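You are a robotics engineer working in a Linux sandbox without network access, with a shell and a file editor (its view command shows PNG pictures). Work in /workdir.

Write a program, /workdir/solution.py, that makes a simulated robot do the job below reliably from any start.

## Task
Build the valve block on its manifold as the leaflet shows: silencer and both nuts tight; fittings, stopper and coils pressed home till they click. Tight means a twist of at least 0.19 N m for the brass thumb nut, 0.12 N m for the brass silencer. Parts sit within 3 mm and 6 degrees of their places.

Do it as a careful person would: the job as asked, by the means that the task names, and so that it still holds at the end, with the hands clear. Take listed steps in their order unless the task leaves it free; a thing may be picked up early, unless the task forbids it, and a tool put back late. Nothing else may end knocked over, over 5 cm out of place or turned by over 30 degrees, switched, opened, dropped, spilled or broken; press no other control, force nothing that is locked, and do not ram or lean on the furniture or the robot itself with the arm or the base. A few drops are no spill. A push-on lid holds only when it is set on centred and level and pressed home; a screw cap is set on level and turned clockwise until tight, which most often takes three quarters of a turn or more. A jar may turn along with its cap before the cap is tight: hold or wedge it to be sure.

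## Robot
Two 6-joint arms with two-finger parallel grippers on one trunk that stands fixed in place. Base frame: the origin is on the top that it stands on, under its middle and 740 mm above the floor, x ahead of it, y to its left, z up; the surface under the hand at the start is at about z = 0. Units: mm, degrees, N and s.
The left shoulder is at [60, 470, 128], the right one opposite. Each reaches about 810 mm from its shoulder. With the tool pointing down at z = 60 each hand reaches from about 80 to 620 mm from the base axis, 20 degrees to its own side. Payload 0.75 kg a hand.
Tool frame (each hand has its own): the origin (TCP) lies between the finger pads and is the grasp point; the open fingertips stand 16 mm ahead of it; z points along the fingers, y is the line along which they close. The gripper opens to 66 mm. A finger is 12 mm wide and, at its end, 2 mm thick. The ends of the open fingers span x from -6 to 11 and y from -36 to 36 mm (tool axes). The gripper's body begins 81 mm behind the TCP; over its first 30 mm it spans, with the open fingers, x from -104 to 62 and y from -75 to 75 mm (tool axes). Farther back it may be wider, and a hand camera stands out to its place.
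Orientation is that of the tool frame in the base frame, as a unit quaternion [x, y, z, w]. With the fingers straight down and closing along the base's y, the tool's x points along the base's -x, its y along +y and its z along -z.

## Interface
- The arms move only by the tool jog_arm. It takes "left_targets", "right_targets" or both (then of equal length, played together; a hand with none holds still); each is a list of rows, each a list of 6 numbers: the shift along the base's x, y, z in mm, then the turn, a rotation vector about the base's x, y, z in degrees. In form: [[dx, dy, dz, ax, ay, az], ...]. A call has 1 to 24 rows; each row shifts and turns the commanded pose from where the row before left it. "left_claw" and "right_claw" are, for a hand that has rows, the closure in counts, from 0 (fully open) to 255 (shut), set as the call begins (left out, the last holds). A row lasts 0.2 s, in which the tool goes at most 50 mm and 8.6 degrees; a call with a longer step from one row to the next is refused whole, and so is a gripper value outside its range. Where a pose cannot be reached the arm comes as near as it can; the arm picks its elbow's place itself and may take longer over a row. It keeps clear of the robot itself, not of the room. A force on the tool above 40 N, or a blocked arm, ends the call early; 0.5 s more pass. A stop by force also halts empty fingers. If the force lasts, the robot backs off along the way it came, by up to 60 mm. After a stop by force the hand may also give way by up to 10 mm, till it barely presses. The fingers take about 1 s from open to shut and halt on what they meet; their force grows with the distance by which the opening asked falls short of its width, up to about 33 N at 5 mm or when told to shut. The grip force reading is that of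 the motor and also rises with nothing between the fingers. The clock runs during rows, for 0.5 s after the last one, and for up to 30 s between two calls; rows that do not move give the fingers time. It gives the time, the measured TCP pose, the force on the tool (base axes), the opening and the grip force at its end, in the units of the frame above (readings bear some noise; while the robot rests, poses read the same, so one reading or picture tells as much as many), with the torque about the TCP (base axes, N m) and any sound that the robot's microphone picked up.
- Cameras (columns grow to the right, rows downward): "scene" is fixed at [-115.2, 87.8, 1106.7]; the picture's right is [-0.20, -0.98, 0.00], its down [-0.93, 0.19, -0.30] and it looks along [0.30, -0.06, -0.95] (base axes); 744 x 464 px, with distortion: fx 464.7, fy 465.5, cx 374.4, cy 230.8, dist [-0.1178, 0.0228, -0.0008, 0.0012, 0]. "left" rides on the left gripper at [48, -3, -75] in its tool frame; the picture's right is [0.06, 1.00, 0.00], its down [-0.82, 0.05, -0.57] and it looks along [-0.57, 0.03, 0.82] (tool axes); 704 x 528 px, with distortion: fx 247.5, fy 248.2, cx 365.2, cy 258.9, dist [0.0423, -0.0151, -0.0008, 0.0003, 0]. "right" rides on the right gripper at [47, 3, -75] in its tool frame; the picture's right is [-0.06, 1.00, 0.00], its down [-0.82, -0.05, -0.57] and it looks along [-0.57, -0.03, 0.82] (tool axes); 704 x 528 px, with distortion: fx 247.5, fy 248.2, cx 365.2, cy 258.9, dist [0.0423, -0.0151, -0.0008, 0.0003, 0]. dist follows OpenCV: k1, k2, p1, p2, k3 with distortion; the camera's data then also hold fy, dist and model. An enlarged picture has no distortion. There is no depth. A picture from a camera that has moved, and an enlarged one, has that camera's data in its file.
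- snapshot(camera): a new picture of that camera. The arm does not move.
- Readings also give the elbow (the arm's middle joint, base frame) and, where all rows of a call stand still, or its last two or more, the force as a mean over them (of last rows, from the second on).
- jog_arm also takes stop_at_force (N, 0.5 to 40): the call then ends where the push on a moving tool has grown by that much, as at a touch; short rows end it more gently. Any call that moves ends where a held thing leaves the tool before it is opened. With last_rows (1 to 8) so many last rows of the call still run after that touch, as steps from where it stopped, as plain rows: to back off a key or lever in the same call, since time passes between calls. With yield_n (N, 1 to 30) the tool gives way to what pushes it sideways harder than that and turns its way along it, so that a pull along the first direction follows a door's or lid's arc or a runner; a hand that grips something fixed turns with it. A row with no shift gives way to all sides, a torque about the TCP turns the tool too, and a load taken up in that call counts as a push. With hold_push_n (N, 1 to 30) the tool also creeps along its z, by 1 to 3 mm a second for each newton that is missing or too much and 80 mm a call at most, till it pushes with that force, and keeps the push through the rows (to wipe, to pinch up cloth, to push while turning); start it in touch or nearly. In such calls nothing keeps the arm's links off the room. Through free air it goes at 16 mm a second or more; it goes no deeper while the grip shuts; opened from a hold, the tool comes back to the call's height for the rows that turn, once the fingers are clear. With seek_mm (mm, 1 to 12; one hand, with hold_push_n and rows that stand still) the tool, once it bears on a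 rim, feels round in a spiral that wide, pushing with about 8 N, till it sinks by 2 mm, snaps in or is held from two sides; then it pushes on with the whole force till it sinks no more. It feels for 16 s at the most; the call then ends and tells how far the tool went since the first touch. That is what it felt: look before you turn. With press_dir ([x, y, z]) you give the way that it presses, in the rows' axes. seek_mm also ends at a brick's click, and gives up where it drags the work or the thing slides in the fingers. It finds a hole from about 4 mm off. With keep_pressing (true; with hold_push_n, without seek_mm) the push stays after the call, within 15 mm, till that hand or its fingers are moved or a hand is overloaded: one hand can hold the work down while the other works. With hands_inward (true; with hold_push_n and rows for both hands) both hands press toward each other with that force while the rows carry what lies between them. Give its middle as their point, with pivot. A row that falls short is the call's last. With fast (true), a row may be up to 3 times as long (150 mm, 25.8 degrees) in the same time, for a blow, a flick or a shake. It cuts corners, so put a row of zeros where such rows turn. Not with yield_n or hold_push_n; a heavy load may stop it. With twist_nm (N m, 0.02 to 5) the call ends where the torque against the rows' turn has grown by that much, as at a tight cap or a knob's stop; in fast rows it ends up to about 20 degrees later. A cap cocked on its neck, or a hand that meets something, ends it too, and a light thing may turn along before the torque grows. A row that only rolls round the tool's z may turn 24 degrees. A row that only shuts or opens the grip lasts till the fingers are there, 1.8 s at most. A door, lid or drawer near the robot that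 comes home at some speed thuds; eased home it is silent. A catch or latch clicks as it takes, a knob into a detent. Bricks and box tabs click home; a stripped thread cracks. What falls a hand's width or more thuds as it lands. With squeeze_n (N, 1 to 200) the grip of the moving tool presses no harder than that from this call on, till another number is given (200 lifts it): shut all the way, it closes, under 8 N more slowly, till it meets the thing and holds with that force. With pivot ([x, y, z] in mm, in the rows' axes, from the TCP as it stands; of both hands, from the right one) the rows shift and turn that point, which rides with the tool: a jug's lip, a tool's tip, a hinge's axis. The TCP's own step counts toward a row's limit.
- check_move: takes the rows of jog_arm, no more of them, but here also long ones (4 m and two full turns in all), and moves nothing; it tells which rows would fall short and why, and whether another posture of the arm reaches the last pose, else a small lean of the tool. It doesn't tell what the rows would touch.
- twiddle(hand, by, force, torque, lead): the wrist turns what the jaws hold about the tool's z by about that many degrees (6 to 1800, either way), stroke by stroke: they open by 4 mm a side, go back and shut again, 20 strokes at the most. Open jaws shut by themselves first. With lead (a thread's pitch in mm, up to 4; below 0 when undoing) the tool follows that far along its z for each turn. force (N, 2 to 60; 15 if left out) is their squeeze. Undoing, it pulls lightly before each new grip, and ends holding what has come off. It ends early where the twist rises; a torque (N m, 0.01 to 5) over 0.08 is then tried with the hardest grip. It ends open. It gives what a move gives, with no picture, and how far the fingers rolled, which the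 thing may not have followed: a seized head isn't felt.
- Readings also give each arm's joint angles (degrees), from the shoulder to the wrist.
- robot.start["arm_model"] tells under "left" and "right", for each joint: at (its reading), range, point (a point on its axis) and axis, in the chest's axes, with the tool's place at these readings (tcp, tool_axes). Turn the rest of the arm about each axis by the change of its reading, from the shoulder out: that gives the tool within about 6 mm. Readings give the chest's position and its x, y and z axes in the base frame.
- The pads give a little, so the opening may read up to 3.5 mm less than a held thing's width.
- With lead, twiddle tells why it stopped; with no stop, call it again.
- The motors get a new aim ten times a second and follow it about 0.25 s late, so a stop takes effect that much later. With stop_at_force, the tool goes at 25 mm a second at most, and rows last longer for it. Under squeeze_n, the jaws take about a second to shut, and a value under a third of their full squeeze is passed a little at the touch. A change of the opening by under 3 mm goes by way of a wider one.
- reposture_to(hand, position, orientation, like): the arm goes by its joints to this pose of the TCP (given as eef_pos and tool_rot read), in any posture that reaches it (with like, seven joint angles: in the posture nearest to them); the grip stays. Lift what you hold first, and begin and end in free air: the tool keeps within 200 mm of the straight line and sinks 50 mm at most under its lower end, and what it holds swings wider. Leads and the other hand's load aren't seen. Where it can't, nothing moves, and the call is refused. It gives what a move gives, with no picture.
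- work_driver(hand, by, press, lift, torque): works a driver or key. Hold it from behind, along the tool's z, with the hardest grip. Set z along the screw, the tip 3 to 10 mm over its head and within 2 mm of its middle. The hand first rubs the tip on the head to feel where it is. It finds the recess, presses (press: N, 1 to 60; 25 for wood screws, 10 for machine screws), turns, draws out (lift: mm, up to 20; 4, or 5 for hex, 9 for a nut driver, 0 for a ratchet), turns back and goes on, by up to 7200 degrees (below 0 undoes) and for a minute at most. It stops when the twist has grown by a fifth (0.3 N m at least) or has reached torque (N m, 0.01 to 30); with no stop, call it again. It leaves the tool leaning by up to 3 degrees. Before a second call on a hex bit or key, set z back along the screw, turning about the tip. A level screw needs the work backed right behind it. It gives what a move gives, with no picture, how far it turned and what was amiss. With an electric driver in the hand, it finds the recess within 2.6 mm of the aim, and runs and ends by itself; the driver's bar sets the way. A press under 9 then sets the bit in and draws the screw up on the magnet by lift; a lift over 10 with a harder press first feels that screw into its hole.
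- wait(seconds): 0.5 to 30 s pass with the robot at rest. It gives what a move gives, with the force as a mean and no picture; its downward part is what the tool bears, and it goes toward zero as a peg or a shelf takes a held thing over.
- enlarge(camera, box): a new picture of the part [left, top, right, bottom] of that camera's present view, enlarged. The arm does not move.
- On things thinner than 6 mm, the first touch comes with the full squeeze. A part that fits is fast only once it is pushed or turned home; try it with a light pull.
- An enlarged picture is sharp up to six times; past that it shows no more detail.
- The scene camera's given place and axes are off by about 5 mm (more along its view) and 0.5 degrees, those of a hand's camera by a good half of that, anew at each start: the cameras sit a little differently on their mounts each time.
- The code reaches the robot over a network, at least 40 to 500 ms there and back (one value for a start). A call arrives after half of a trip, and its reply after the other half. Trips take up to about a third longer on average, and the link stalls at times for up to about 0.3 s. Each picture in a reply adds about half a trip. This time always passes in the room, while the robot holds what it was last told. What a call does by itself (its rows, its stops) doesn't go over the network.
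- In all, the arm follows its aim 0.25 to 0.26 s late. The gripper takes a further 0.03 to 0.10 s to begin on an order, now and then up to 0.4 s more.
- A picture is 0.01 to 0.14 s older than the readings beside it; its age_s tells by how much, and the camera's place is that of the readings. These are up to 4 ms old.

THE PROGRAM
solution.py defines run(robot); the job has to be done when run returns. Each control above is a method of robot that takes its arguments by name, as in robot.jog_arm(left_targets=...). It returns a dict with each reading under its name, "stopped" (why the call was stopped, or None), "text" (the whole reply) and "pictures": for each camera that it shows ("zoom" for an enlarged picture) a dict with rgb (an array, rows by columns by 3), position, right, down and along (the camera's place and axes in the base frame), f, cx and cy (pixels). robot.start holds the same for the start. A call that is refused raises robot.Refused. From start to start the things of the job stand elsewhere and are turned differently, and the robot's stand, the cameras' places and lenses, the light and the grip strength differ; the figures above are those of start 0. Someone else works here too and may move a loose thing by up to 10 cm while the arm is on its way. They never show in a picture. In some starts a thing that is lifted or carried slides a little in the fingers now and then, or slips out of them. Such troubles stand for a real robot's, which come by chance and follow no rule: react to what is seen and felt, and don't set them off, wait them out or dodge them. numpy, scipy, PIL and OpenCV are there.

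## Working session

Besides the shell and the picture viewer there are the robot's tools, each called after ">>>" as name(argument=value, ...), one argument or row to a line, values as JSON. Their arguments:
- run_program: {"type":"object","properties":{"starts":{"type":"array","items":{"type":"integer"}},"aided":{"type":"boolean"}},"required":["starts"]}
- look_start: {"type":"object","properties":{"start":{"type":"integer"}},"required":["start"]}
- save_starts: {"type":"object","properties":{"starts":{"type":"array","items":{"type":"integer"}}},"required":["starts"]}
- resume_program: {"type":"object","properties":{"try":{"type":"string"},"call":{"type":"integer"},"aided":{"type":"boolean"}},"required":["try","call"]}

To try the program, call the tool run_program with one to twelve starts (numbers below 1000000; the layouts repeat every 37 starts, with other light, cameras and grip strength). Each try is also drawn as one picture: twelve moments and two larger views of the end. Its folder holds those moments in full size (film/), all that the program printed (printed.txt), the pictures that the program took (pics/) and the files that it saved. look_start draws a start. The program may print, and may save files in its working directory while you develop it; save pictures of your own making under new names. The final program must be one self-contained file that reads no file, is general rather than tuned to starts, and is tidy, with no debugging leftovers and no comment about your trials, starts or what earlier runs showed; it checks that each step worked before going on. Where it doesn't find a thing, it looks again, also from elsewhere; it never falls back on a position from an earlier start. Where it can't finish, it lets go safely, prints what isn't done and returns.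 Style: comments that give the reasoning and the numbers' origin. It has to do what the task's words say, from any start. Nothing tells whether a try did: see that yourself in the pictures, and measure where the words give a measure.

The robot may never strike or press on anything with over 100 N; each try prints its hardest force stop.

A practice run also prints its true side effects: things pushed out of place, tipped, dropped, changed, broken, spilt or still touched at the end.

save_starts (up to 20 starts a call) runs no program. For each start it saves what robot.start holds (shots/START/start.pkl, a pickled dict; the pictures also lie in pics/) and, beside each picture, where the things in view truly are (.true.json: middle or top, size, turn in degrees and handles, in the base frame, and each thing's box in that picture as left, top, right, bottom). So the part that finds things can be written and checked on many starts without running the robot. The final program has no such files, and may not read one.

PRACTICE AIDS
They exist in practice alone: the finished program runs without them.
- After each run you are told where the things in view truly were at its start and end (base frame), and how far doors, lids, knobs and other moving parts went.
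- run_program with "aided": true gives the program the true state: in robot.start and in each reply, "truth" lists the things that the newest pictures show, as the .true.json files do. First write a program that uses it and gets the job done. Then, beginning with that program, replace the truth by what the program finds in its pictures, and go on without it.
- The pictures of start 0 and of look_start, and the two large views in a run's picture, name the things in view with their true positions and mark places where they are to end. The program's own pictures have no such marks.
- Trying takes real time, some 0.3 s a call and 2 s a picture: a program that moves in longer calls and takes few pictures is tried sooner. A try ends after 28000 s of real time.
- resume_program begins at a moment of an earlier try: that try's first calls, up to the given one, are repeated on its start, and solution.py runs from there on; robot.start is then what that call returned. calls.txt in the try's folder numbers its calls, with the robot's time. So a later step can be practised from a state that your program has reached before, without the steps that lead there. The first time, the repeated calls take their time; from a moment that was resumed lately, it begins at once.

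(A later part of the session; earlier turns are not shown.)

```bash
cd /workdir && ls && wc -l src/*.py
```

```text
bak
dev
pics
runs
shots
solution.py
src
start0
tools
   117 src/a_geometry.py
   245 src/b_arm.py
   221 src/c_shapes.py
   253 src/d_vision.py
   273 src/e_cell.py
   387 src/f_find.py
   224 src/g_plan.py
   198 src/h_feel.py
   413 src/i_job.py
  2331 total
```

```bash
cd /workdir && cat src/a_geometry.py src/b_arm.py
```

```text
import collections
import functools
import itertools

import cv2
import numpy as np
from scipy.ndimage import maximum_filter1d
from scipy.optimize import least_squares
from scipy.spatial import ConvexHull, cKDTree

# ----------------------------------------------------------------------------------------------
# Geometry. Lengths are mm, angles degrees; a pose is a 4x4 matrix.
# ----------------------------------------------------------------------------------------------

RAD = np.pi / 180
EX, EY, EZ = np.eye(3)
DOWN = np.diag([-1.0, 1.0, -1.0])  # the tool pointing straight down, closing along the base's y


class Trouble(Exception):
    """A step did not work; the message says what was seen or felt."""


class Dropped(Trouble):
    """The fingers have shut on nothing."""


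class Changed(Trouble):
    """Things are not where the plan took them to be."""


def vec(*values):
    return np.array(values, float)


def norm(v):
    return float(np.linalg.norm(v))


def unit(v):
    return v / np.maximum(np.linalg.norm(v, axis=-1, keepdims=True), 1e-9)


def rot(rotvec):
    return cv2.Rodrigues(np.asarray(rotvec, float) * RAD)[0]


def turn_of(R):
    return cv2.Rodrigues(np.ascontiguousarray(R[:3, :3]))[0].ravel() / RAD


def quat_matrix(q):
    x, y, z, w = unit(np.asarray(q, float))
    K = np.array([[0, -z, y], [z, 0, -x], [-y, x, 0]])
    return np.eye(3) + 2 * w * K + 2 * K @ K


def pose(p=(0, 0, 0), R=None):
    T = np.eye(4)
    T[:3, 3] = p
    if R is not None:
        T[:3, :3] = R
    return T


def inv(T):
    return pose(-T[:3, :3].T @ T[:3, 3], T[:3, :3].T)


def carry(T, points):
    return np.asarray(points, float) @ T[:3, :3].T + T[:3, 3]


def shifted(T, shift):
    return pose(T[:3, 3] + shift, T[:3, :3])


def altered(T, change):
    """T after a shift and a turn about its own origin, both given along its own axes."""
    return T @ pose(change[:3], rot(change[3:]))


def change_between(A, B):
    """The change for which altered(A, change) is B."""
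    D = inv(A) @ B
    return np.r_[D[:3, 3], turn_of(D)]


def step_between(A, B):
    """The shift and turn from A to B along the outer frame's axes, as in a row of jog_arm."""
    return np.r_[B[:3, 3] - A[:3, 3], turn_of(B[:3, :3] @ A[:3, :3].T)]


def angle_between(a, b):
    return float(np.arccos(np.clip(unit(a) @ unit(b), -1, 1)) / RAD)


def tilt_of(T):
    return angle_between(T[:3, 2], EZ)


def swing(a, b):
    """The smallest rotation that takes direction a to direction b."""
    return rot(unit(np.cross(a, b)) * angle_between(a, b))


def heading(v):
    return float(np.arctan2(v[1], v[0]) / RAD)


def wrap(angle):
    return (angle + 180) % 360 - 180


def around(point, radius):
    """The corners of a flat box about a point."""
    return point + np.array(list(itertools.product((-1, 1), (-1, 1), (-0.3, 0.3)))) * radius


# ----------------------------------------------------------------------------------------------
# The arms
# ----------------------------------------------------------------------------------------------

# The joints are waist, shoulder, elbow, forearm roll, wrist pitch and wrist roll. Each acts as a
# spring with dry friction. These figures were measured by comparing commands with readings.
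STICK = vec(0.27, 0.54, 0.43, 0.17, 0.14, 0.29)  # degrees by which a moving joint trails
SOFTNESS = vec(0.3, 0.24, 0.29, 1.5, 1.5, 2.0)  # degrees a joint yields per N m
SAG = vec(0.75, 0.53, 0.57) / 300  # degrees per mm of level upper arm / forearm / forearm (elbow)
OPEN = 66.0  # the gripper's full opening
TIP = 16.0  # the fingertips stand this far ahead of the TCP


class Chain:
    """Kinematics of an arm with a spherical wrist. Each link lies along its own x axis."""

    AXES = (2, 1, 1, 0, 1, 0)
    TOOL = np.array([[0.0, 0, 1], [0, 1, 0], [-1, 0, 0]])

    def __init__(self, start, hand):
        model = start["arm_model"][hand]
        chest = pose(start["chest position"], np.transpose(start["chest axes"]))
        real = [0, 1, 3, 4, 5, 6]  # the model's third joint is a dummy
        points = carry(chest, model["point"])[real]
        axes = (np.array(model["axis"]) @ chest[:3, :3].T)[real]
        self.first = chest @ pose(model["tcp"], rot(turn_of(np.transpose(model["tool_axes"]))))
        self.shoulder = points[1]
        self.upper, self.fore = norm(points[2] - points[1]), norm(points[4] - points[2])
        self.palm = norm(self.first[:3, 3] - points[4])
        self.start = self.solve(self.first)
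        self.sign = np.sign((self.forward(self.start)[2] * axes).sum(1))
        self.real, self.at = real, np.array(model["at"])[real]
        ends = self.start[:, None] + self.sign[:, None] * (np.array(model["range"])[real] - self.at[:, None])
        self.low, self.high = ends.min(1), ends.max(1)

    def from_readings(self, angles):
        return self.start + self.sign * (np.array(angles)[self.real] - self.at)

    def forward(self, q):
        """The tool's pose, and a point on each joint's axis and that axis."""
        R, p, points, axes = np.eye(3), self.shoulder, [], []
        for axis, angle, length in zip(self.AXES, q, (0, self.upper, self.fore, 0, 0, self.palm)):
            points.append(p)
            axes.append(R[:, axis])
            R = R @ rot(np.eye(3)[axis] * angle)
            p = p + R[:, 0] * length
        return pose(p, R @ self.TOOL), np.array(points), np.array(axes)

    def jacobian(self, q, point=None):
        """Shift (mm) of a point that rides with the tool, and the tool's turn, per joint degree."""
        T, points, axes = self.forward(q)
        point = T[:3, 3] if point is None else point
        return np.vstack([np.cross(axes, point - points).T * RAD, axes.T])

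    def solve(self, T):
        """The elbow-up joint angles for a tool pose or an array of them; NaN beyond the arm's length."""
        upper, fore = self.upper, self.fore
        wrist = T[..., :3, 3] - self.palm * T[..., :3, 2] - self.shoulder
        span = np.linalg.norm(wrist, axis=-1)
        span = np.where((abs(upper - fore) + 1 < span) & (span < upper + fore), span, np.nan)
        waist = np.arctan2(wrist[..., 1], wrist[..., 0])
        shoulder = -np.arcsin(wrist[..., 2] / span) - np.arccos((upper ** 2 + span ** 2 - fore ** 2) / (2 * upper * span))
        elbow = np.arccos((span ** 2 - upper ** 2 - fore ** 2) / (2 * upper * fore))
        cw, sw, cp, sp = np.cos(waist), np.sin(waist), np.cos(shoulder + elbow), np.sin(shoulder + elbow)
        forearm = np.stack([cw * cp, sw * cp, -sp, -sw, cw, 0 * sp, cw * sp, sw * sp, cp], -1)
        W = forearm.reshape(*span.shape, 3, 3) @ T[..., :3, :3] @ self.TOOL.T  # what the wrist must turn
        return np.stack([waist, shoulder, elbow, np.arctan2(W[..., 1, 0], -W[..., 2, 0]),
                         np.arccos(np.clip(W[..., 0, 0], -1, 1)), np.arctan2(W[..., 0, 1], W[..., 0, 2])], -1) / RAD

    def droop(self, q):
        """What gravity does to shoulder and elbow: it grows with the links' level lengths."""
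        upper, fore = self.upper * np.cos(q[1] * RAD), self.fore * np.cos((q[1] + q[2]) * RAD)
        return vec(0, SAG[0] * upper + SAG[1] * fore, SAG[2] * fore, 0, 0, 0)


class Arm:
    """One arm, moved by its joints so that friction, sag and the motors' offsets are made up for.

    q is what the motors read; aim is what they are told. The true pose is that of q + offset.
    """

    def __init__(self, robot, hand):
        self.robot, self.hand = robot, hand
        self.side = 1 if hand == "left" else -1
        self.chain = Chain(robot.start, hand)
        self.offset = np.zeros(6)
        self.given_mount = inv(self.chain.first) @ camera_pose(robot.start["pictures"][hand])
        self.mount = self.given_mount.copy()
        self.q = self.chain.start.copy()
        self.aim = self.q - self.chain.droop(self.q)
        self.reply = robot.start
        self.opening = OPEN
        self.claw = 0
        self.why = ""  # the reason for the last stop
        self.sounds = ""
        self.held, self.hold, self.width = None, None, None  # the part in the fingers, its pose in the tool, its width

    # What the readings say

    def true_pose(self, q=None, offset=None):
        q = self.q if q is None else q
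        offset = self.offset if offset is None else offset
        return self.chain.forward(q + offset)[0]

    def joints_for(self, T):
        """The readings at which the tool is truly at T."""
        return self.chain.solve(T) - self.offset

    def margin(self, q):
        """Degrees to the nearest joint limit; a nearly straight elbow or wrist counts as one."""
        low = np.maximum(self.chain.low, (-360, -360, 14, -360, 12, -360))
        return np.nan_to_num(np.minimum(q - low, self.chain.high - q).min(-1), nan=-1.0)

    def read(self, reply):
        """Blend joint angles and tool pose, each rounded in its own way, into one reading."""
        self.reply = reply
        q = self.chain.from_readings(reply[self.hand + "_joint angles"])
        told = pose(reply[self.hand + "_eef_pos"], quat_matrix(reply[self.hand + "_tool_rot"]))
        weight = 1 / vec(0.06, 0.06, 0.06, 0.04, 0.04, 0.04)
        A = np.vstack([self.chain.jacobian(q) * weight[:, None], np.eye(6) / 0.03])
        b = np.r_[step_between(self.chain.forward(q)[0], told) * weight, np.zeros(6)]
        self.q = q + np.linalg.lstsq(A, b, rcond=None)[0]
        self.opening = reply[self.hand + "_opening"]
        self.sounds += reply.get("heard", "")
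        self.force = np.array(reply[self.hand + "_wrist_force"])
        self.torque = np.array(reply[self.hand + "_ft_torque"])

    def read_camera(self, picture):
        """A picture tells where the arm has crept to since the last reading."""
        self.q = self.chain.solve(camera_pose(picture) @ inv(self.given_mount))

    def load(self, tool):
        """The solids that the hand holds, as (solid, pose), with the tool at the given pose."""
        return [(solid, tool @ self.hold) for solid in self.held.shape.solids] if self.held else []

    def bodies(self):
        """The upper arm, the forearm and the hand, as (solid, pose)."""
        T, points, _ = self.chain.forward(self.q + self.offset)
        links = [(LINK, pose(a, swing(EZ, b - a))) for a, b in (points[1:3], points[2:5:2])]
        return links + fingers_at(T, self.opening) + [(box, T) for box in HAND_BODY]

    def find_aim(self):
        """After a call that moved the aim by itself, get it back from the motors' torques."""
        _, points, axes = self.chain.forward(self.q)
        torques = np.r_[np.cross(axes, points[4] - points)[:3] @ self.force / 1000, axes[3:] @ self.torque]
        self.aim = self.q - self.chain.droop(self.q) - SOFTNESS * torques

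    # Motion

    def rest_aim(self, q):
        """The aim under which the joints bear no friction at q, and so do not creep."""
        return q - self.chain.droop(q)

    def push_aim(self, q, force, point=None):
        """The extra aim that makes the tool exert this force at a point, and no torque there."""
        return SOFTNESS * (self.chain.jacobian(q, point)[:3].T @ force) / RAD / 1000

    def play(self, rows):
        """One call of jog_arm; tells whether it ran to its end."""
        self.read(self.robot.jog_arm(**{self.hand + "_targets": [[round(float(v), 3) for v in row] for row in rows],
                                        self.hand + "_claw": self.claw}))
        done = not self.reply["stopped"] and "out of reach" not in self.reply["text"]
        if not done:
            self.why = self.reply["stopped"] or "the pose is out of its reach"
            self.read(self.robot.wait(seconds=1.0))  # time for emptied fingers to shut
            self.find_aim()
        if self.held and self.opening < 4:
            raise Dropped("the %s slipped out of the fingers" % self.held.name)
        return done

    def send(self, aims):
        """Play joint aims, one a row; steps too long for one row are split."""
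        rows = []
        for aim in aims:
            whole = step_between(self.chain.forward(self.aim)[0], self.chain.forward(aim)[0])
            count = int(max(norm(whole[:3]) / 44, norm(whole[3:]) / 7.8)) + 1  # limits: 50 mm, 8.6 deg
            stops = [self.chain.forward(self.aim + (aim - self.aim) * k / count)[0] for k in range(count + 1)]
            rows += [step_between(a, b) for a, b in zip(stops, stops[1:])]
            self.aim = aim
        return all(self.play(part) for part in np.array_split(np.array(rows), -(-len(rows) // 24)))

    def roll(self, steps):
        """Turn the last joint alone, by these steps of 24 degrees at most. Gives the twist that it then exerts."""
        axis = self.chain.forward(self.aim)[0][:3, 2]
        self.aim = self.aim + vec(0, 0, 0, 0, 0, sum(steps))
        if not self.play([np.r_[0, 0, 0, axis * step] for step in [*steps, 0]]):
            raise Trouble("the %s wrist was stopped: %s" % (self.hand, self.why))
        return -self.torque @ axis

    def allows(self, goal):
        """Whether the controller, which keeps the arm off the robot's body, lets it take these readings."""
        stops = [self.chain.forward(q)[0] for q in np.linspace(self.aim, self.rest_aim(goal), 13)]
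        rows = [step_between(a, b).round(3).tolist() for a, b in zip(stops, stops[1:])]
        return "last pose" not in self.robot.check_move(**{self.hand + "_targets": rows})["text"]

    def follow(self, path):
        """Go through joint readings in free air. Each joint is led by as much as it will trail."""
        aims, before, lead = [], self.q, np.zeros(6)
        for q in path:
            lead = np.where(abs(q - before) > 0.02, np.sign(q - before), lead)
            aims.append(self.rest_aim(q) + STICK * lead)
            before = q
        start, goal = self.q, path[-1]
        done = self.send(aims + [aims[-1], self.rest_aim(goal)])
        if done:  # a joint that slid a good way shows how far the aim is from what it is taken for
            self.aim = self.aim + 0.4 * (self.q - goal) * (abs(goal - start) > 1.0)
        return done

    def sweep(self, start, goal, pace=40.0):
        """Joint readings from start to goal, pace mm (or 7 degrees) apart."""
        whole = step_between(self.true_pose(start), self.true_pose(goal))
        count = int(np.ceil(max(norm(whole[:3]) / pace, norm(whole[3:]) / 7, abs(goal - start).max() / 10)))
        return [start + (goal - start) * (k + 1) / count for k in range(count)] or [goal]

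    def line(self, T, pace):
        """Move straight to the true pose T, by pace mm a row."""
        start = self.true_pose()
        whole = step_between(start, T)
        count = int(max(norm(whole[:3]) / pace, norm(whole[3:]) / 7)) + 1
        path = [self.joints_for(pose(start[:3, 3] + whole[:3] * k / count, rot(whole[3:] * k / count) @ start[:3, :3]))
                for k in range(1, count + 1)]
        if np.isnan(path).any():
            raise Trouble("a straight move leaves the %s arm's reach" % self.hand)
        if not self.follow(path):
            raise Trouble("the %s arm was stopped: %s" % (self.hand, self.why))

    def rise(self, height):
        """Go straight up by so much, or as far as the arm reaches."""
        for lift in np.arange(height, 4, -5.0):
            if self.margin(self.joints_for(shifted(self.true_pose(), EZ * lift))) > -0.99:
                return self.line(shifted(self.true_pose(), EZ * lift), 12)

    def set_claw(self, opening):
        self.claw = int(round(np.clip(255 * (1 - opening / OPEN), 0, 255)))

    def grip(self, opening):
        self.set_claw(opening)
        self.send([self.aim])


def camera_pose(picture):
    axes = np.transpose([picture["right"], picture["down"], picture["along"]])
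    return pose(picture["position"], rot(turn_of(axes)))
```

```bash
cd /workdir && cat src/c_shapes.py src/d_vision.py
```

```text
# ----------------------------------------------------------------------------------------------
# Shapes, as unions of convex solids. Sizes were measured in enlarged pictures.
# ----------------------------------------------------------------------------------------------

def ring(radius, z, count, x=0.0, y=0.0):
    a = (np.arange(count) + 0.5) * 2 * np.pi / count
    return np.c_[x + radius * np.cos(a), y + radius * np.sin(a), np.full(count, float(z))]


def ring_edge(radius, z, spacing, x=0.0, y=0.0):
    """Points of a level circle, and its direction at each."""
    points = ring(radius, z, max(10, int(2 * np.pi * radius / spacing)), x, y)
    return points, np.cross(EZ, unit(points - (x, y, z)))


def straight_edge(a, b, spacing):
    count = max(2, int(norm(b - a) / spacing))
    return a + (b - a) * (np.arange(count)[:, None] + 0.5) / count, np.tile(unit(b - a), (count, 1))


class Solid:
    """A convex solid, kept as its corners and its faces' planes."""

    def __init__(self, corners, colour=None):
        self.corners, self.colour = np.array(corners, float), colour
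        self.planes = np.unique(ConvexHull(self.corners).equations.round(5), axis=0)
        self.middle, self.low, self.high = self.corners.mean(0), self.corners.min(0), self.corners.max(0)
        self.radius = np.linalg.norm(self.corners - self.middle, axis=1).max()

    def distance(self, points):
        """How far points lie outside (exact before a face, too small before an edge)."""
        return (points @ self.planes[:, :3].T + self.planes[:, 3]).max(-1)

    def hides(self, points, eye, grow):
        """Whether the solid, grown by so much, lies between each point and the eye."""
        start = points @ self.planes[:, :3].T + self.planes[:, 3] - grow
        rate = self.planes[:, :3] @ eye + self.planes[:, 3] - grow - start
        cut = -start / np.where(abs(rate) < 1e-9, 1e-9, rate)
        enter = np.where(rate < 0, cut, 0).max(1, initial=0)
        leave = np.where(rate >= 0, cut, 1).min(1, initial=1)
        return enter < leave

    def edges(self, eye, spacing):
        return []


class Box(Solid):
    def __init__(self, x, y, z, colour=None):
        super().__init__(list(itertools.product(x, y, z)), colour)
        self.ends = np.array([x, y, z], float)

    def edges(self, eye, spacing):
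        facing = np.c_[eye < self.ends[:, 0], eye > self.ends[:, 1]]
        found = []
        for along, i, j in itertools.product(range(3), (0, 1), (0, 1)):
            first, second = (along + 1) % 3, (along + 2) % 3
            if facing[first, i] or facing[second, j]:
                ends = np.zeros((2, 3))
                ends[:, along], ends[:, first], ends[:, second] = self.ends[along], self.ends[first, i], self.ends[second, j]
                found.append(straight_edge(*ends, spacing))
        return found

    def surface(self, spacing):
        grid = np.stack(np.meshgrid(*[np.linspace(a, b, int((b - a) / spacing) + 2) for a, b in self.ends]), -1)
        grid = grid.reshape(-1, 3)
        return grid[self.distance(grid) > -1e-6]


class Round(Solid):
    """An upright cylinder or cone."""

    def __init__(self, radius, z, colour=None, top_radius=None, x=0.0, y=0.0):
        self.radii, self.z, self.at = (radius, top_radius or radius), z, (x, y)
        super().__init__(np.vstack([ring(r, h, 20, x, y) for r, h in zip(self.radii, z)]), colour)

    def edges(self, eye, spacing):
        found = [ring_edge(r, h, spacing, *self.at) for r, h in zip(self.radii, self.z)]
        # The sides' outline lies where a plane through the eye touches the cone.
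        away = eye[:2] - self.at
        widening = (self.radii[1] - self.radii[0]) / (self.z[1] - self.z[0])
        share = (self.radii[0] + widening * (eye[2] - self.z[0])) / max(norm(away), 1e-6)
        for sign in (-1, 1) if abs(share) < 0.9 else ():
            a = heading(away) * RAD + sign * np.arccos(share)
            ends = [vec(self.at[0] + r * np.cos(a), self.at[1] + r * np.sin(a), h) for r, h in zip(self.radii, self.z)]
            found.append(straight_edge(*ends, spacing))
        return found

    def surface(self, spacing):
        count = int((self.z[1] - self.z[0]) / spacing) + 2
        rings = [ring_edge(r, h, spacing, *self.at)[0]
                 for r, h in zip(np.linspace(*self.radii, count), np.linspace(*self.z, count))]
        return np.vstack(rings + [[[*self.at, h] for h in self.z]])


class Shape:
    """Solids and the circles (x, y, z, radius) that show on them. Upright, it stands on z = 0."""

    def __init__(self, solids, circles=(), spacing=4.0):
        self.solids, self.circles = solids, circles
        self.corners = np.vstack([s.corners for s in solids])
        self.middle = (self.corners.min(0) + self.corners.max(0)) / 2
        self.radius = np.linalg.norm(self.corners - self.middle, axis=1).max()
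        self.height = self.corners[:, 2].max()
        self.skin = np.vstack([s.surface(spacing) for s in solids])
        self.colours = sorted({s.colour for s in solids} - {None})

    def bottom(self, T):
        return carry(T, self.corners)[:, 2].min()

    def top(self):
        """The height of the face over its origin."""
        return max(solid.high[2] for solid in self.solids if solid.distance(EZ * solid.middle[2]) < 0)

    def resting(self, R):
        """The pose, turned by R, that rests on z = 0 with its middle over the origin."""
        return pose((*-(R @ self.middle)[:2], -(self.corners @ R[2]).min()), R)

    def edges(self, eye, spacing):
        """Points and directions of the edges that an eye sees, all in the shape's own frame."""
        found = [edge for solid in self.solids for edge in solid.edges(eye, spacing)]
        found += [ring_edge(r, z, spacing * 0.7, x, y) for x, y, z, r in self.circles]
        points, directions = (np.vstack(part) for part in zip(*found))
        seen = ~np.any([solid.hides(points, eye, -0.2) for solid in self.solids], 0)
        return points[seen], directions[seen]


# The manifold's frame has its origin on the top face, in the middle of the rows of ports.
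DECK = 26.0  # height of that face over the table
STATIONS = (63.0, 21.0, -21.0, -63.0)  # y of the four valves, from the left
FRONT = -48.0  # x of the holes for silencer, fittings and stopper
EXHAUST = 102.0  # y of the silencer's hole
POSTS = ((-12.0, 100.0), (-12.0, -100.0))
STEM = 16.0  # x of a valve's stem
MANIFOLD_FACE = Shape([Box((-66, 36), (-118, 118), (-DECK, 0))],
                      [(x, y, 0, 3.25) for x in (-9, 0, 9) for y in STATIONS]
                      + [(FRONT, y, 0, 4.05) for y in STATIONS] + [(FRONT, EXHAUST, 0, 5.1)], 6.0)
MANIFOLD_TOP = Box((-62, 32), (-114, 114), (-0.1, 0))
MANIFOLD_PINS = Shape([Round(2.5, (0, 15), x=x, y=y) for x in (-20, 20) for y in STATIONS]
                      + [Round(r, z, x=x, y=y) for x, y in POSTS for r, z in ((7, (0, 36)), (2.9, (36, 59.5)))], spacing=3.0)
MANIFOLD_TABS = [Box((-27, -3), y, (-DECK, 8 - DECK)) for y in ((118, 138), (-138, -118))]
MANIFOLD = Shape(MANIFOLD_FACE.solids + MANIFOLD_PINS.solids + MANIFOLD_TABS, MANIFOLD_FACE.circles, 3.0)
MANIFOLD_MARKS = Shape(MANIFOLD_FACE.solids + MANIFOLD_PINS.solids, MANIFOLD_FACE.circles)
MAST_FOOT = Shape([Round(60, (0, 95))], spacing=8.0)
MAST = Shape([Round(45, (0, 80)), Round(30, (80, 900))], spacing=12.0)
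MAST_POSE = pose((0, 0, 95), rot(EY * -19))
ARM_BASE = Shape([Round(106, (0, 12)), Round(80, (12, 160))], spacing=8.0)
# The leaflet is an A3 sheet on a stand that leans back by 30 degrees; its frame is on the table.
LEAFLET = Shape([Box((-1, 0), (-210, 210), (0, 297))], spacing=100.0)
LEAFLET_LEAN = pose((0, 0, 7), rot(EY * 30))
STAND = Shape([Box((-8, 12), (-219, 219), (-6, 307))], spacing=10.0)
STAND_FOOT = Shape([Box((0, 175), (-219, 219), (0, 12))], spacing=12.0)


class Kind:
    """A kind of part.

    grips lists how fingers can take it: the heading of the closing axis, the width across that,
    the spots that the pads may lie on, and the lowest height for the fingertips.
    turns are the turns about its upright axis that leave it the same; tumbles are the other ways
    in which it can come to rest, as turns from upright.
    """

    def __init__(self, name, shape, grips, turns, tumbles=()):
        self.name, self.shape, self.grips, self.turns = name, shape, grips, turns
        self.round = len(turns) > 2
        self.spins = np.array([pose(R=rot(EZ * turn)) for turn in turns])
        self.rests = [shape.resting(rot(turn)) for turn in [(0, 0, 0), *tumbles]]


def valve(name, colour):
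    # It is 56 by 22 by 28, but the body's edges are rounded and so show 0.2 mm further in.
    # The white one has no stem, and where its bare metal base lies uppermost that looks white too.
    blank = colour == "white"
    solids = [Box((-27.9, 27.9), (-10.9, 10.9), (0, 10), colour if blank else None), Box((-27.8, 27.8), (-10.8, 10.8), (10, 27.8), colour)]
    stem = [] if blank else [Round(4.5, (27.8, 44.5), x=STEM), Round(4.5, (44.5, 46), None, 3.2, STEM)]
    grips = [(0, 22, [(x, 0, 21) for x in (0, -12, 12)], 12), (90, 56, [(0, 0, 21)], 12)]
    tumbles = [(90, 0, 0), (0, 90, 0)] + ([(-90, 0, 0), (0, -90, 0), (0, 203, 0)] if stem else [(180, 0, 0)])
    return Kind(name, Shape(solids + stem, [(x, 0, 0, 3.25) for x in (-20, 20)]), grips, (0,) if stem else (0, 180), tumbles)


def turned_part(name, solids, circles, width, height, lowest, lying=90):
    return Kind(name, Shape(solids, circles, 3.0), [(0, width, [(0, 0, height)], lowest)], range(0, 360, 15),
                [(0, lying, 0), (0, 180, 0)])


SILENCER = turned_part("silencer", [Round(4.9, (0, 8), "brass"), Round(11.8, (8, 22), "brass"),
                                    Round(10, (22, 42), "bronze", 8), Round(8, (42, 44), "bronze", 6)], (), 23.6, 17, 11, 100)
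FITTING = turned_part("fitting", [Round(3.9, (0, 10)), Round(7.5, (10, 16)), Round(7.5, (16, 32), "blue")],
                      [(0, 0, 32, 2.9)], 15, 23, 17)
STOPPER = turned_part("stopper", [Round(3.9, (0, 10), "red"), Round(7.5, (10, 26), "red"), Round(7.5, (26, 28), "red", 5.7)],
                      (), 15, 18, 11.5)
NUT = turned_part("thumb nut", [Round(7, (0, 6), "brass"), Round(13, (6, 18), "brass")], [(0, 0, 18, 3.3)], 26, 13, 7)
COIL = turned_part("coil", [Round(11, (0, 23.7), "black"), Round(4, (23.7, 25.3), "red")], (), 22, 12, 4)
SEAL = Kind("seal", Shape([Box((-27.9, 27.9), (-10.9, 10.9), (0, 8), "orange")], [(x, 0, 8, 3.1) for x in (-20, -9, 0, 9, 20)]),
            [(0, 22, [(x, 0, 5.5) for x in (0, -10, 10, -18, 18)], 1.5), (90, 56, [(0, 0, 5.5)], 1.5)], (0, 180), [(90, 0, 0)])
STRAP = Kind("strap", Shape([Box((-9, 9), (-114, 114), (0, 10), "dark")], [(0, y, 10, 3.4) for y in (-100, 100)]),
             [(90, 18, [(0, y, 7) for y in (0, -12, 12)], 2)], (0, 180), [(0, 90, 0)])
RACK = Kind("rack", Shape([Box((-18, 18), (-94, 94), (0, 16), "dark")], [(0, y, 16, 4.2) for y in range(-76, 77, 38)]), [], (0, 180))
BLOCK = valve("blanking block", "white")
VALVES = [valve(colour + " valve", colour) for colour in ("blue", "green", "yellow")] + [BLOCK]


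def finger(side):
    """A finger's hull at zero opening: x from, x to, inner and outer y, for four heights z."""
    levels = ((TIP, -5, 7, 0, 2), (0, -11, 13, 1.3, 8.5), (-45, -31, 30, 5, 27), (-73, -33, 27, 6, 28))
    return Solid([(x, side * y, z) for z, x0, x1, y0, y1 in levels for x in (x0, x1) for y in (y0, y1)])


FINGERS = {side: finger(side) for side in (-1, 1)}
# The rest of the hand, with 5 mm to spare all round.
HAND_BODY = (Box((-45, 36), (-82, 82), (-107, -67)),  # the rail of the fingers
             Box((25, 68), (-17, 17), (-99, -66)),  # the hand's camera
             Box((-122, -35), (-37, 37), (-145, -86)),  # the bracket opposite
             Box((-47, 45), (-45, 45), (-235, -100)))  # the wrist
LINK = Round(50, (-40, 340))  # generous for the upper arm and the forearm


def fingers_at(T, opening):
    return [(FINGERS[side], T @ pose((0, side * opening / 2, 0))) for side in FINGERS]


# ----------------------------------------------------------------------------------------------
# Pictures, and fitting a known shape to the edges in one
# ----------------------------------------------------------------------------------------------

class View:
    """A picture with its lens and the best guess T at its camera's true pose."""

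    def __init__(self, picture, T=None):
        self.rgb = picture["rgb"]
        self.size = np.array(self.rgb.shape[1::-1])
        self.focal = vec(picture["f"], picture.get("fy", picture["f"]))
        self.centre = vec(picture["cx"], picture["cy"])
        self.dist = np.array(picture.get("dist", np.zeros(5)), float)
        self.T = camera_pose(picture) if T is None else T
        self.blockers = []  # (solid, pose) of what rides in front of the camera

    def smooth(self):
        return cv2.GaussianBlur(self.rgb.astype(np.float32), (0, 0), 0.7)

    def project(self, points):
        local = carry(inv(self.T), points)
        depth = np.maximum(local[..., 2], 1.0)
        x, y = local[..., 0] / depth, local[..., 1] / depth
        k1, k2, p1, p2, k3 = self.dist
        r2 = np.minimum(x * x + y * y, 3.5)  # past the picture's corners the polynomial turns back
        gain = 1 + r2 * (k1 + r2 * (k2 + r2 * k3))
        bent = np.stack([x * gain + 2 * p1 * x * y + p2 * (r2 + 2 * x * x),
                         y * gain + p1 * (r2 + 2 * y * y) + 2 * p2 * x * y], -1)
        return bent * self.focal + self.centre

    def rays(self, pixels):
        flat = (np.asarray(pixels, float).reshape(-1, 1, 2) - self.centre) / self.focal
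        flat = cv2.undistortPointsIter(flat, np.eye(3), self.dist, None, None, (3, 20, 1e-7))[:, 0]
        return np.c_[flat, np.ones(len(flat))] @ self.T[:3, :3].T

    def on_level(self, pixels, z):
        rays = self.rays(pixels)
        return self.T[:3, 3] + rays * (z - self.T[2, 3]) / np.minimum(rays[:, 2:], -1e-3)

    def scale_at(self, point):
        """Pixels to the millimetre."""
        return self.focal[0] / max(carry(inv(self.T), point)[2], 1.0)

    def inside(self, pixels, border=0):
        return ((pixels >= border) & (pixels <= self.size - 1 - border)).all(-1)

    def lookup(self, image, points):
        """An image's values where these points show; zero for those outside it."""
        pixels = self.project(points)
        spots = np.clip(np.rint(pixels), 0, self.size - 1).astype(int)
        return image[spots[..., 1], spots[..., 0]] * self.inside(pixels)

    def hidden(self, points, blockers, grow):
        covered = np.zeros(len(points), bool)
        for solid, T in blockers:
            back = inv(T)
            covered |= solid.hides(carry(back, points), carry(back, self.T[:3, 3]), grow)
        return covered

    def cover(self, bodies, grow=0.0):
        """The pixels that these (solid, pose) pairs fill, each grown by so many millimetres."""
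        mask = np.zeros(self.size[::-1], np.uint8)
        for solid, T in bodies:
            polygon = self.silhouette(solid, T)
            if polygon is not None:
                cv2.fillPoly(mask, [np.rint(polygon * 16).astype(np.int32)], 1, cv2.LINE_8, 4)
                width = int(2 * grow * self.scale_at(carry(T, solid.middle)))
                if width:
                    cv2.polylines(mask, [np.rint(polygon).astype(np.int32)], True, 1, min(width, 60))
        return mask > 0

    def silhouette(self, solid, T):
        """A solid's outline in pixels, with its sides bent as the lens bends them."""
        local = carry(inv(self.T) @ T, solid.corners)
        ahead, behind = local[local[:, 2] > 5], local[local[:, 2] <= 5]
        if not len(ahead):
            return None
        if len(behind):
            share = (ahead[:, None, 2:] - 5) / (ahead[:, None, 2:] - behind[None, :, 2:])
            ahead = np.vstack([ahead, (ahead[:, None] + share * (behind[None] - ahead[:, None])).reshape(-1, 3)])
        hull = cv2.convexHull((ahead[:, :2] / ahead[:, 2:]).astype(np.float32))[:, 0]
        if self.dist.any():
            shares = np.linspace(0, 1, int(np.clip(8 * np.ptp(hull), 1, 24)), endpoint=False)[:, None]
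            hull = (hull[:, None] + (np.roll(hull, -1, 0) - hull)[:, None] * shares).reshape(-1, 2)
        return np.clip(self.project(carry(self.T, np.c_[hull, np.ones(len(hull))] * 100)), -30000, 30000)

    def sample(self, pixels):
        pixels = pixels.astype(np.float32)
        return cv2.remap(self.smooth, pixels[..., 0], pixels[..., 1], cv2.INTER_LINEAR, borderMode=cv2.BORDER_REPLICATE)

    def contrast(self, pixels, normals, offsets):
        """The change of colour per pixel along each normal, at the given even offsets."""
        step = offsets[1] - offsets[0]
        wide = np.r_[offsets[0] - step, offsets, offsets[-1] + step]
        spots = pixels[:, None] + normals[:, None] * wide[:, None]
        along = normals[:, None, ::-1] * (-1.5, 1.5)  # a mean along the edge quiets the grain
        colours = (self.sample(spots - along) + self.sample(spots) + self.sample(spots + along)) / 3
        return np.linalg.norm(colours[:, 2:] - colours[:, :-2], axis=-1) / (2 * step)


class Fit:
    """The pose at which a shape's edges lie best on a picture's.

    spread gives how far the guess may be off, along and about the axes of the frame pivot, which
    rides with the shape. A random search picks the right edges; least squares then polish.
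    T is the result, support the share of the visible edges found, and sharpness the inverse
    covariance that the picture alone gives, in the pivot's frame.
    """

    def __init__(self, view, shape, guess, spread, blockers=(), pivot=None, grow=0.7):
        self.view, self.shape, self.grow = view, shape, grow
        self.blockers = list(view.blockers) + list(blockers)
        self.pivot = pose(shape.middle) if pivot is None else pivot
        self.guess, self.spread = guess, np.maximum(np.array(spread, float), 1e-4)
        self.spacing = max(5 / view.scale_at(carry(guess, shape.middle)), shape.radius / 45)
        self.T, self.support, self.count, self.sharpness = guess, 0.0, 0, np.zeros((6, 6))
        change = np.zeros(6)
        if len(self.outline(change)[0]) < 15:
            return
        change = self.search(self.search(change, self.spread), self.spread / 4)
        for window in (3.0, 2.0, 1.5, 1.5):
            change = self.polish(change, window)
        self.change, self.T = change, self.placed(change)

    def placed(self, change):
        return altered(self.guess @ self.pivot, change) @ inv(self.pivot)

    def outline(self, change):
        """Pixels and normals of the visible edges, and how they move along those with the pose."""
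        view, T = self.view, self.placed(change)
        points, directions = self.shape.edges(carry(inv(T), view.T[:3, 3]), self.spacing)
        world = carry(T, points)
        keep = view.inside(view.project(world), 4) & ~view.hidden(world, self.blockers, self.grow)
        points, directions, pixels = points[keep], directions[keep], view.project(world[keep])
        normals = unit(view.project(carry(T, points + 0.05 * directions)) - pixels)[:, ::-1] * (1, -1)
        slopes = [((view.project(carry(self.placed(change + 0.01 * e), points)) - pixels) * normals).sum(1) / 0.01
                  for e in np.eye(6)]
        return pixels, normals, np.transpose(slopes)

    def search(self, change, spread):
        pixels, normals, slopes = self.outline(change)
        if len(pixels) < 15:
            return change
        swings = np.linalg.norm(slopes * spread, axis=1)
        reach = int(np.clip(2.8 * swings.max(), 4, 90))
        strength = np.tanh(self.view.contrast(pixels, normals, np.arange(-reach, reach + 1.0)) / 9)
        rows, random = np.arange(len(pixels)), np.random.default_rng(0)
        best, width = np.zeros((1, 6)), 1.2
        for _ in range(7):  # the fittest poses breed, in ever smaller steps
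            blur = 1 + 2 * int(np.median(swings) * width / 6)
            table = cv2.blur(maximum_filter1d(strength, blur, axis=1), (max(3, blur), 1))
            trials = best[random.integers(len(best), size=700)] + random.normal(size=(700, 6)) * spread * width
            trials[:len(best)] = best
            columns = np.clip(np.rint(trials @ slopes.T).astype(int) + reach, 0, 2 * reach)
            score = table[rows, columns].mean(1) - 0.004 * (((change + trials) / self.spread) ** 2).sum(1)
            best, width = trials[np.argsort(-score)[:12]], width * 0.55
        return change + best[0]

    def polish(self, change, window):
        pixels, normals, slopes = self.outline(change)
        self.count = len(pixels)
        if self.count < 15:
            return change
        offsets = np.arange(-window - 1, window + 1.01, 0.5)
        strength = self.view.contrast(pixels, normals, offsets)
        rows, peak = np.arange(self.count), 2 + strength[:, 2:-2].argmax(1)
        before, top, after = (strength[rows, peak + k] for k in (-2, 0, 2))
        found = (top > 3.0) & (top >= np.maximum(before, after))
        miss = offsets[peak] + np.clip(0.5 * (before - after) / np.minimum(before - 2 * top + after, -1e-3), -0.5, 0.5)
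        step, trust = np.zeros(6), found * np.tanh(top / 12)
        for _ in range(4):
            weight = trust / (1 + ((miss - slopes @ step) / (window / 3)) ** 2)
            self.sharpness = slopes.T @ (slopes * weight[:, None])  # as if each point were good to 1 px
            step = np.linalg.solve(self.sharpness + np.diag(self.spread ** -2),
                                   slopes.T @ (weight * miss) - change / self.spread ** 2)
        self.good = found & (abs(miss - slopes @ step) < 1.0)
        self.support, self.pixels = self.good.mean(), pixels
        return change + step


def fit_near_or_far(view, shape, guesses, near, far, **options):
    """The best fit within the spread near of a guess, unless one within the spread far is clearly better."""
    close = max((Fit(view, shape, guess, near, **options) for guess in guesses), key=lambda fit: fit.support)
    wide = Fit(view, shape, close.guess, far, **options)
    return wide if wide.support > max(close.support + 0.12, 0.6) else close


def facing(view, T, point):
    """A frame at a point of the body at T (in the body's axes), its z along the line of sight."""
    sight = unit(point - carry(inv(T), view.T[:3, 3]))
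    return pose(point, swing(-EZ, sight) @ DOWN)


class TopView:
    """A picture redrawn as a map of the level z; seen tells which cells the picture covers."""

    def __init__(self, view, z, xs, ys, cell):
        self.corner, self.cell, self.z = vec(xs[0], ys[0]), cell, z
        x, y = np.meshgrid(np.arange(*xs, cell), np.arange(*ys, cell), indexing="ij")
        points = np.stack([x, y, np.full(x.shape, z)], -1)
        self.grey = view.sample(view.project(points)).mean(-1)
        self.seen = view.lookup(~view.cover(view.blockers, 3.0), points)

    def matches(self, draw, size, yaws, scales):
        """(likeness, pose) of the best place for each turn of a pattern, the best first.

        draw(paint) lays the pattern down by calls of paint(polygon, brightness).
        """
        def relief(image, weight):
            around = cv2.GaussianBlur(image * weight, (0, 0), 8) / (cv2.GaussianBlur(weight, (0, 0), 8) + 1e-4)
            return cv2.GaussianBlur(np.tanh((image - around) / 25) * weight, (0, 0), 1.2)

        half, found = int(size / 2 / self.cell), []
        image = np.pad(relief(self.grey, self.seen.astype(np.float32)), half)
        for yaw, scale in itertools.product(yaws, scales):
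            canvas = np.zeros((2 * half + 1,) * 2, np.uint8) + 128

            def paint(polygon, brightness):
                spots = (polygon @ rot(EZ * yaw).T)[:, 1::-1] * scale / self.cell + half
                cv2.fillConvexPoly(canvas, np.rint(spots * 16).astype(np.int32), 128 + brightness, cv2.LINE_AA, 4)

            draw(paint)
            pattern = relief(canvas.astype(np.float32), np.ones(canvas.shape, np.float32))
            likeness = cv2.matchTemplate(image, pattern, cv2.TM_CCORR) / (pattern ** 2).sum()
            at = np.unravel_index(likeness.argmax(), likeness.shape)
            found.append((likeness.max(), pose((*(self.corner + vec(*at) * self.cell), self.z), rot(EZ * yaw))))
        return sorted(found, key=lambda match: -match[0])


def find_manifold(view):
    """The best fit of the manifold in a picture whose camera's pose may be degrees off."""
    def draw(paint):
        paint(MANIFOLD_FACE.solids[0].corners[[1, 3, 7, 5]], 25)
        for x, y, _, radius in MANIFOLD_FACE.circles:
            paint(ring(radius, 0, 10, x, y), -70 if x > FRONT else -10)

    matches = TopView(view, DECK, (100, 620), (-330, 330), 2.0).matches(draw, 300, range(-32, 33, 4), (0.95, 1.0, 1.05))
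    fits = [Fit(view, MANIFOLD_FACE, T, (3, 3, 14, 3.5, 3.5, 2.5), [(s, T) for s in MANIFOLD_PINS.solids],
                facing(view, T, vec(-15, 0, 0)), 2.0) for _, T in matches[:4]]
    return max(fits, key=lambda fit: fit.support * min(fit.count, 150))


def paper_ends(view, T):
    """The share of a leaflet's visible rim at which it is brighter 4 mm inside than 4 mm outside."""
    points, directions = LEAFLET.edges(vec(-500, 0, 150), 8.0)
    inward = np.cross(directions, EX)
    inward *= np.sign(((LEAFLET.middle - points) * inward).sum(1))[:, None]
    seen = view.inside(view.project(carry(T, points)), 4) & ~view.hidden(carry(T, points), view.blockers, 2.0)
    inner, outer = (view.lookup(view.smooth.mean(-1), carry(T, points + inward * way)) for way in (4, -4))
    return (inner > 1.04 * outer)[seen].sum() / max(seen.sum(), 40)
```

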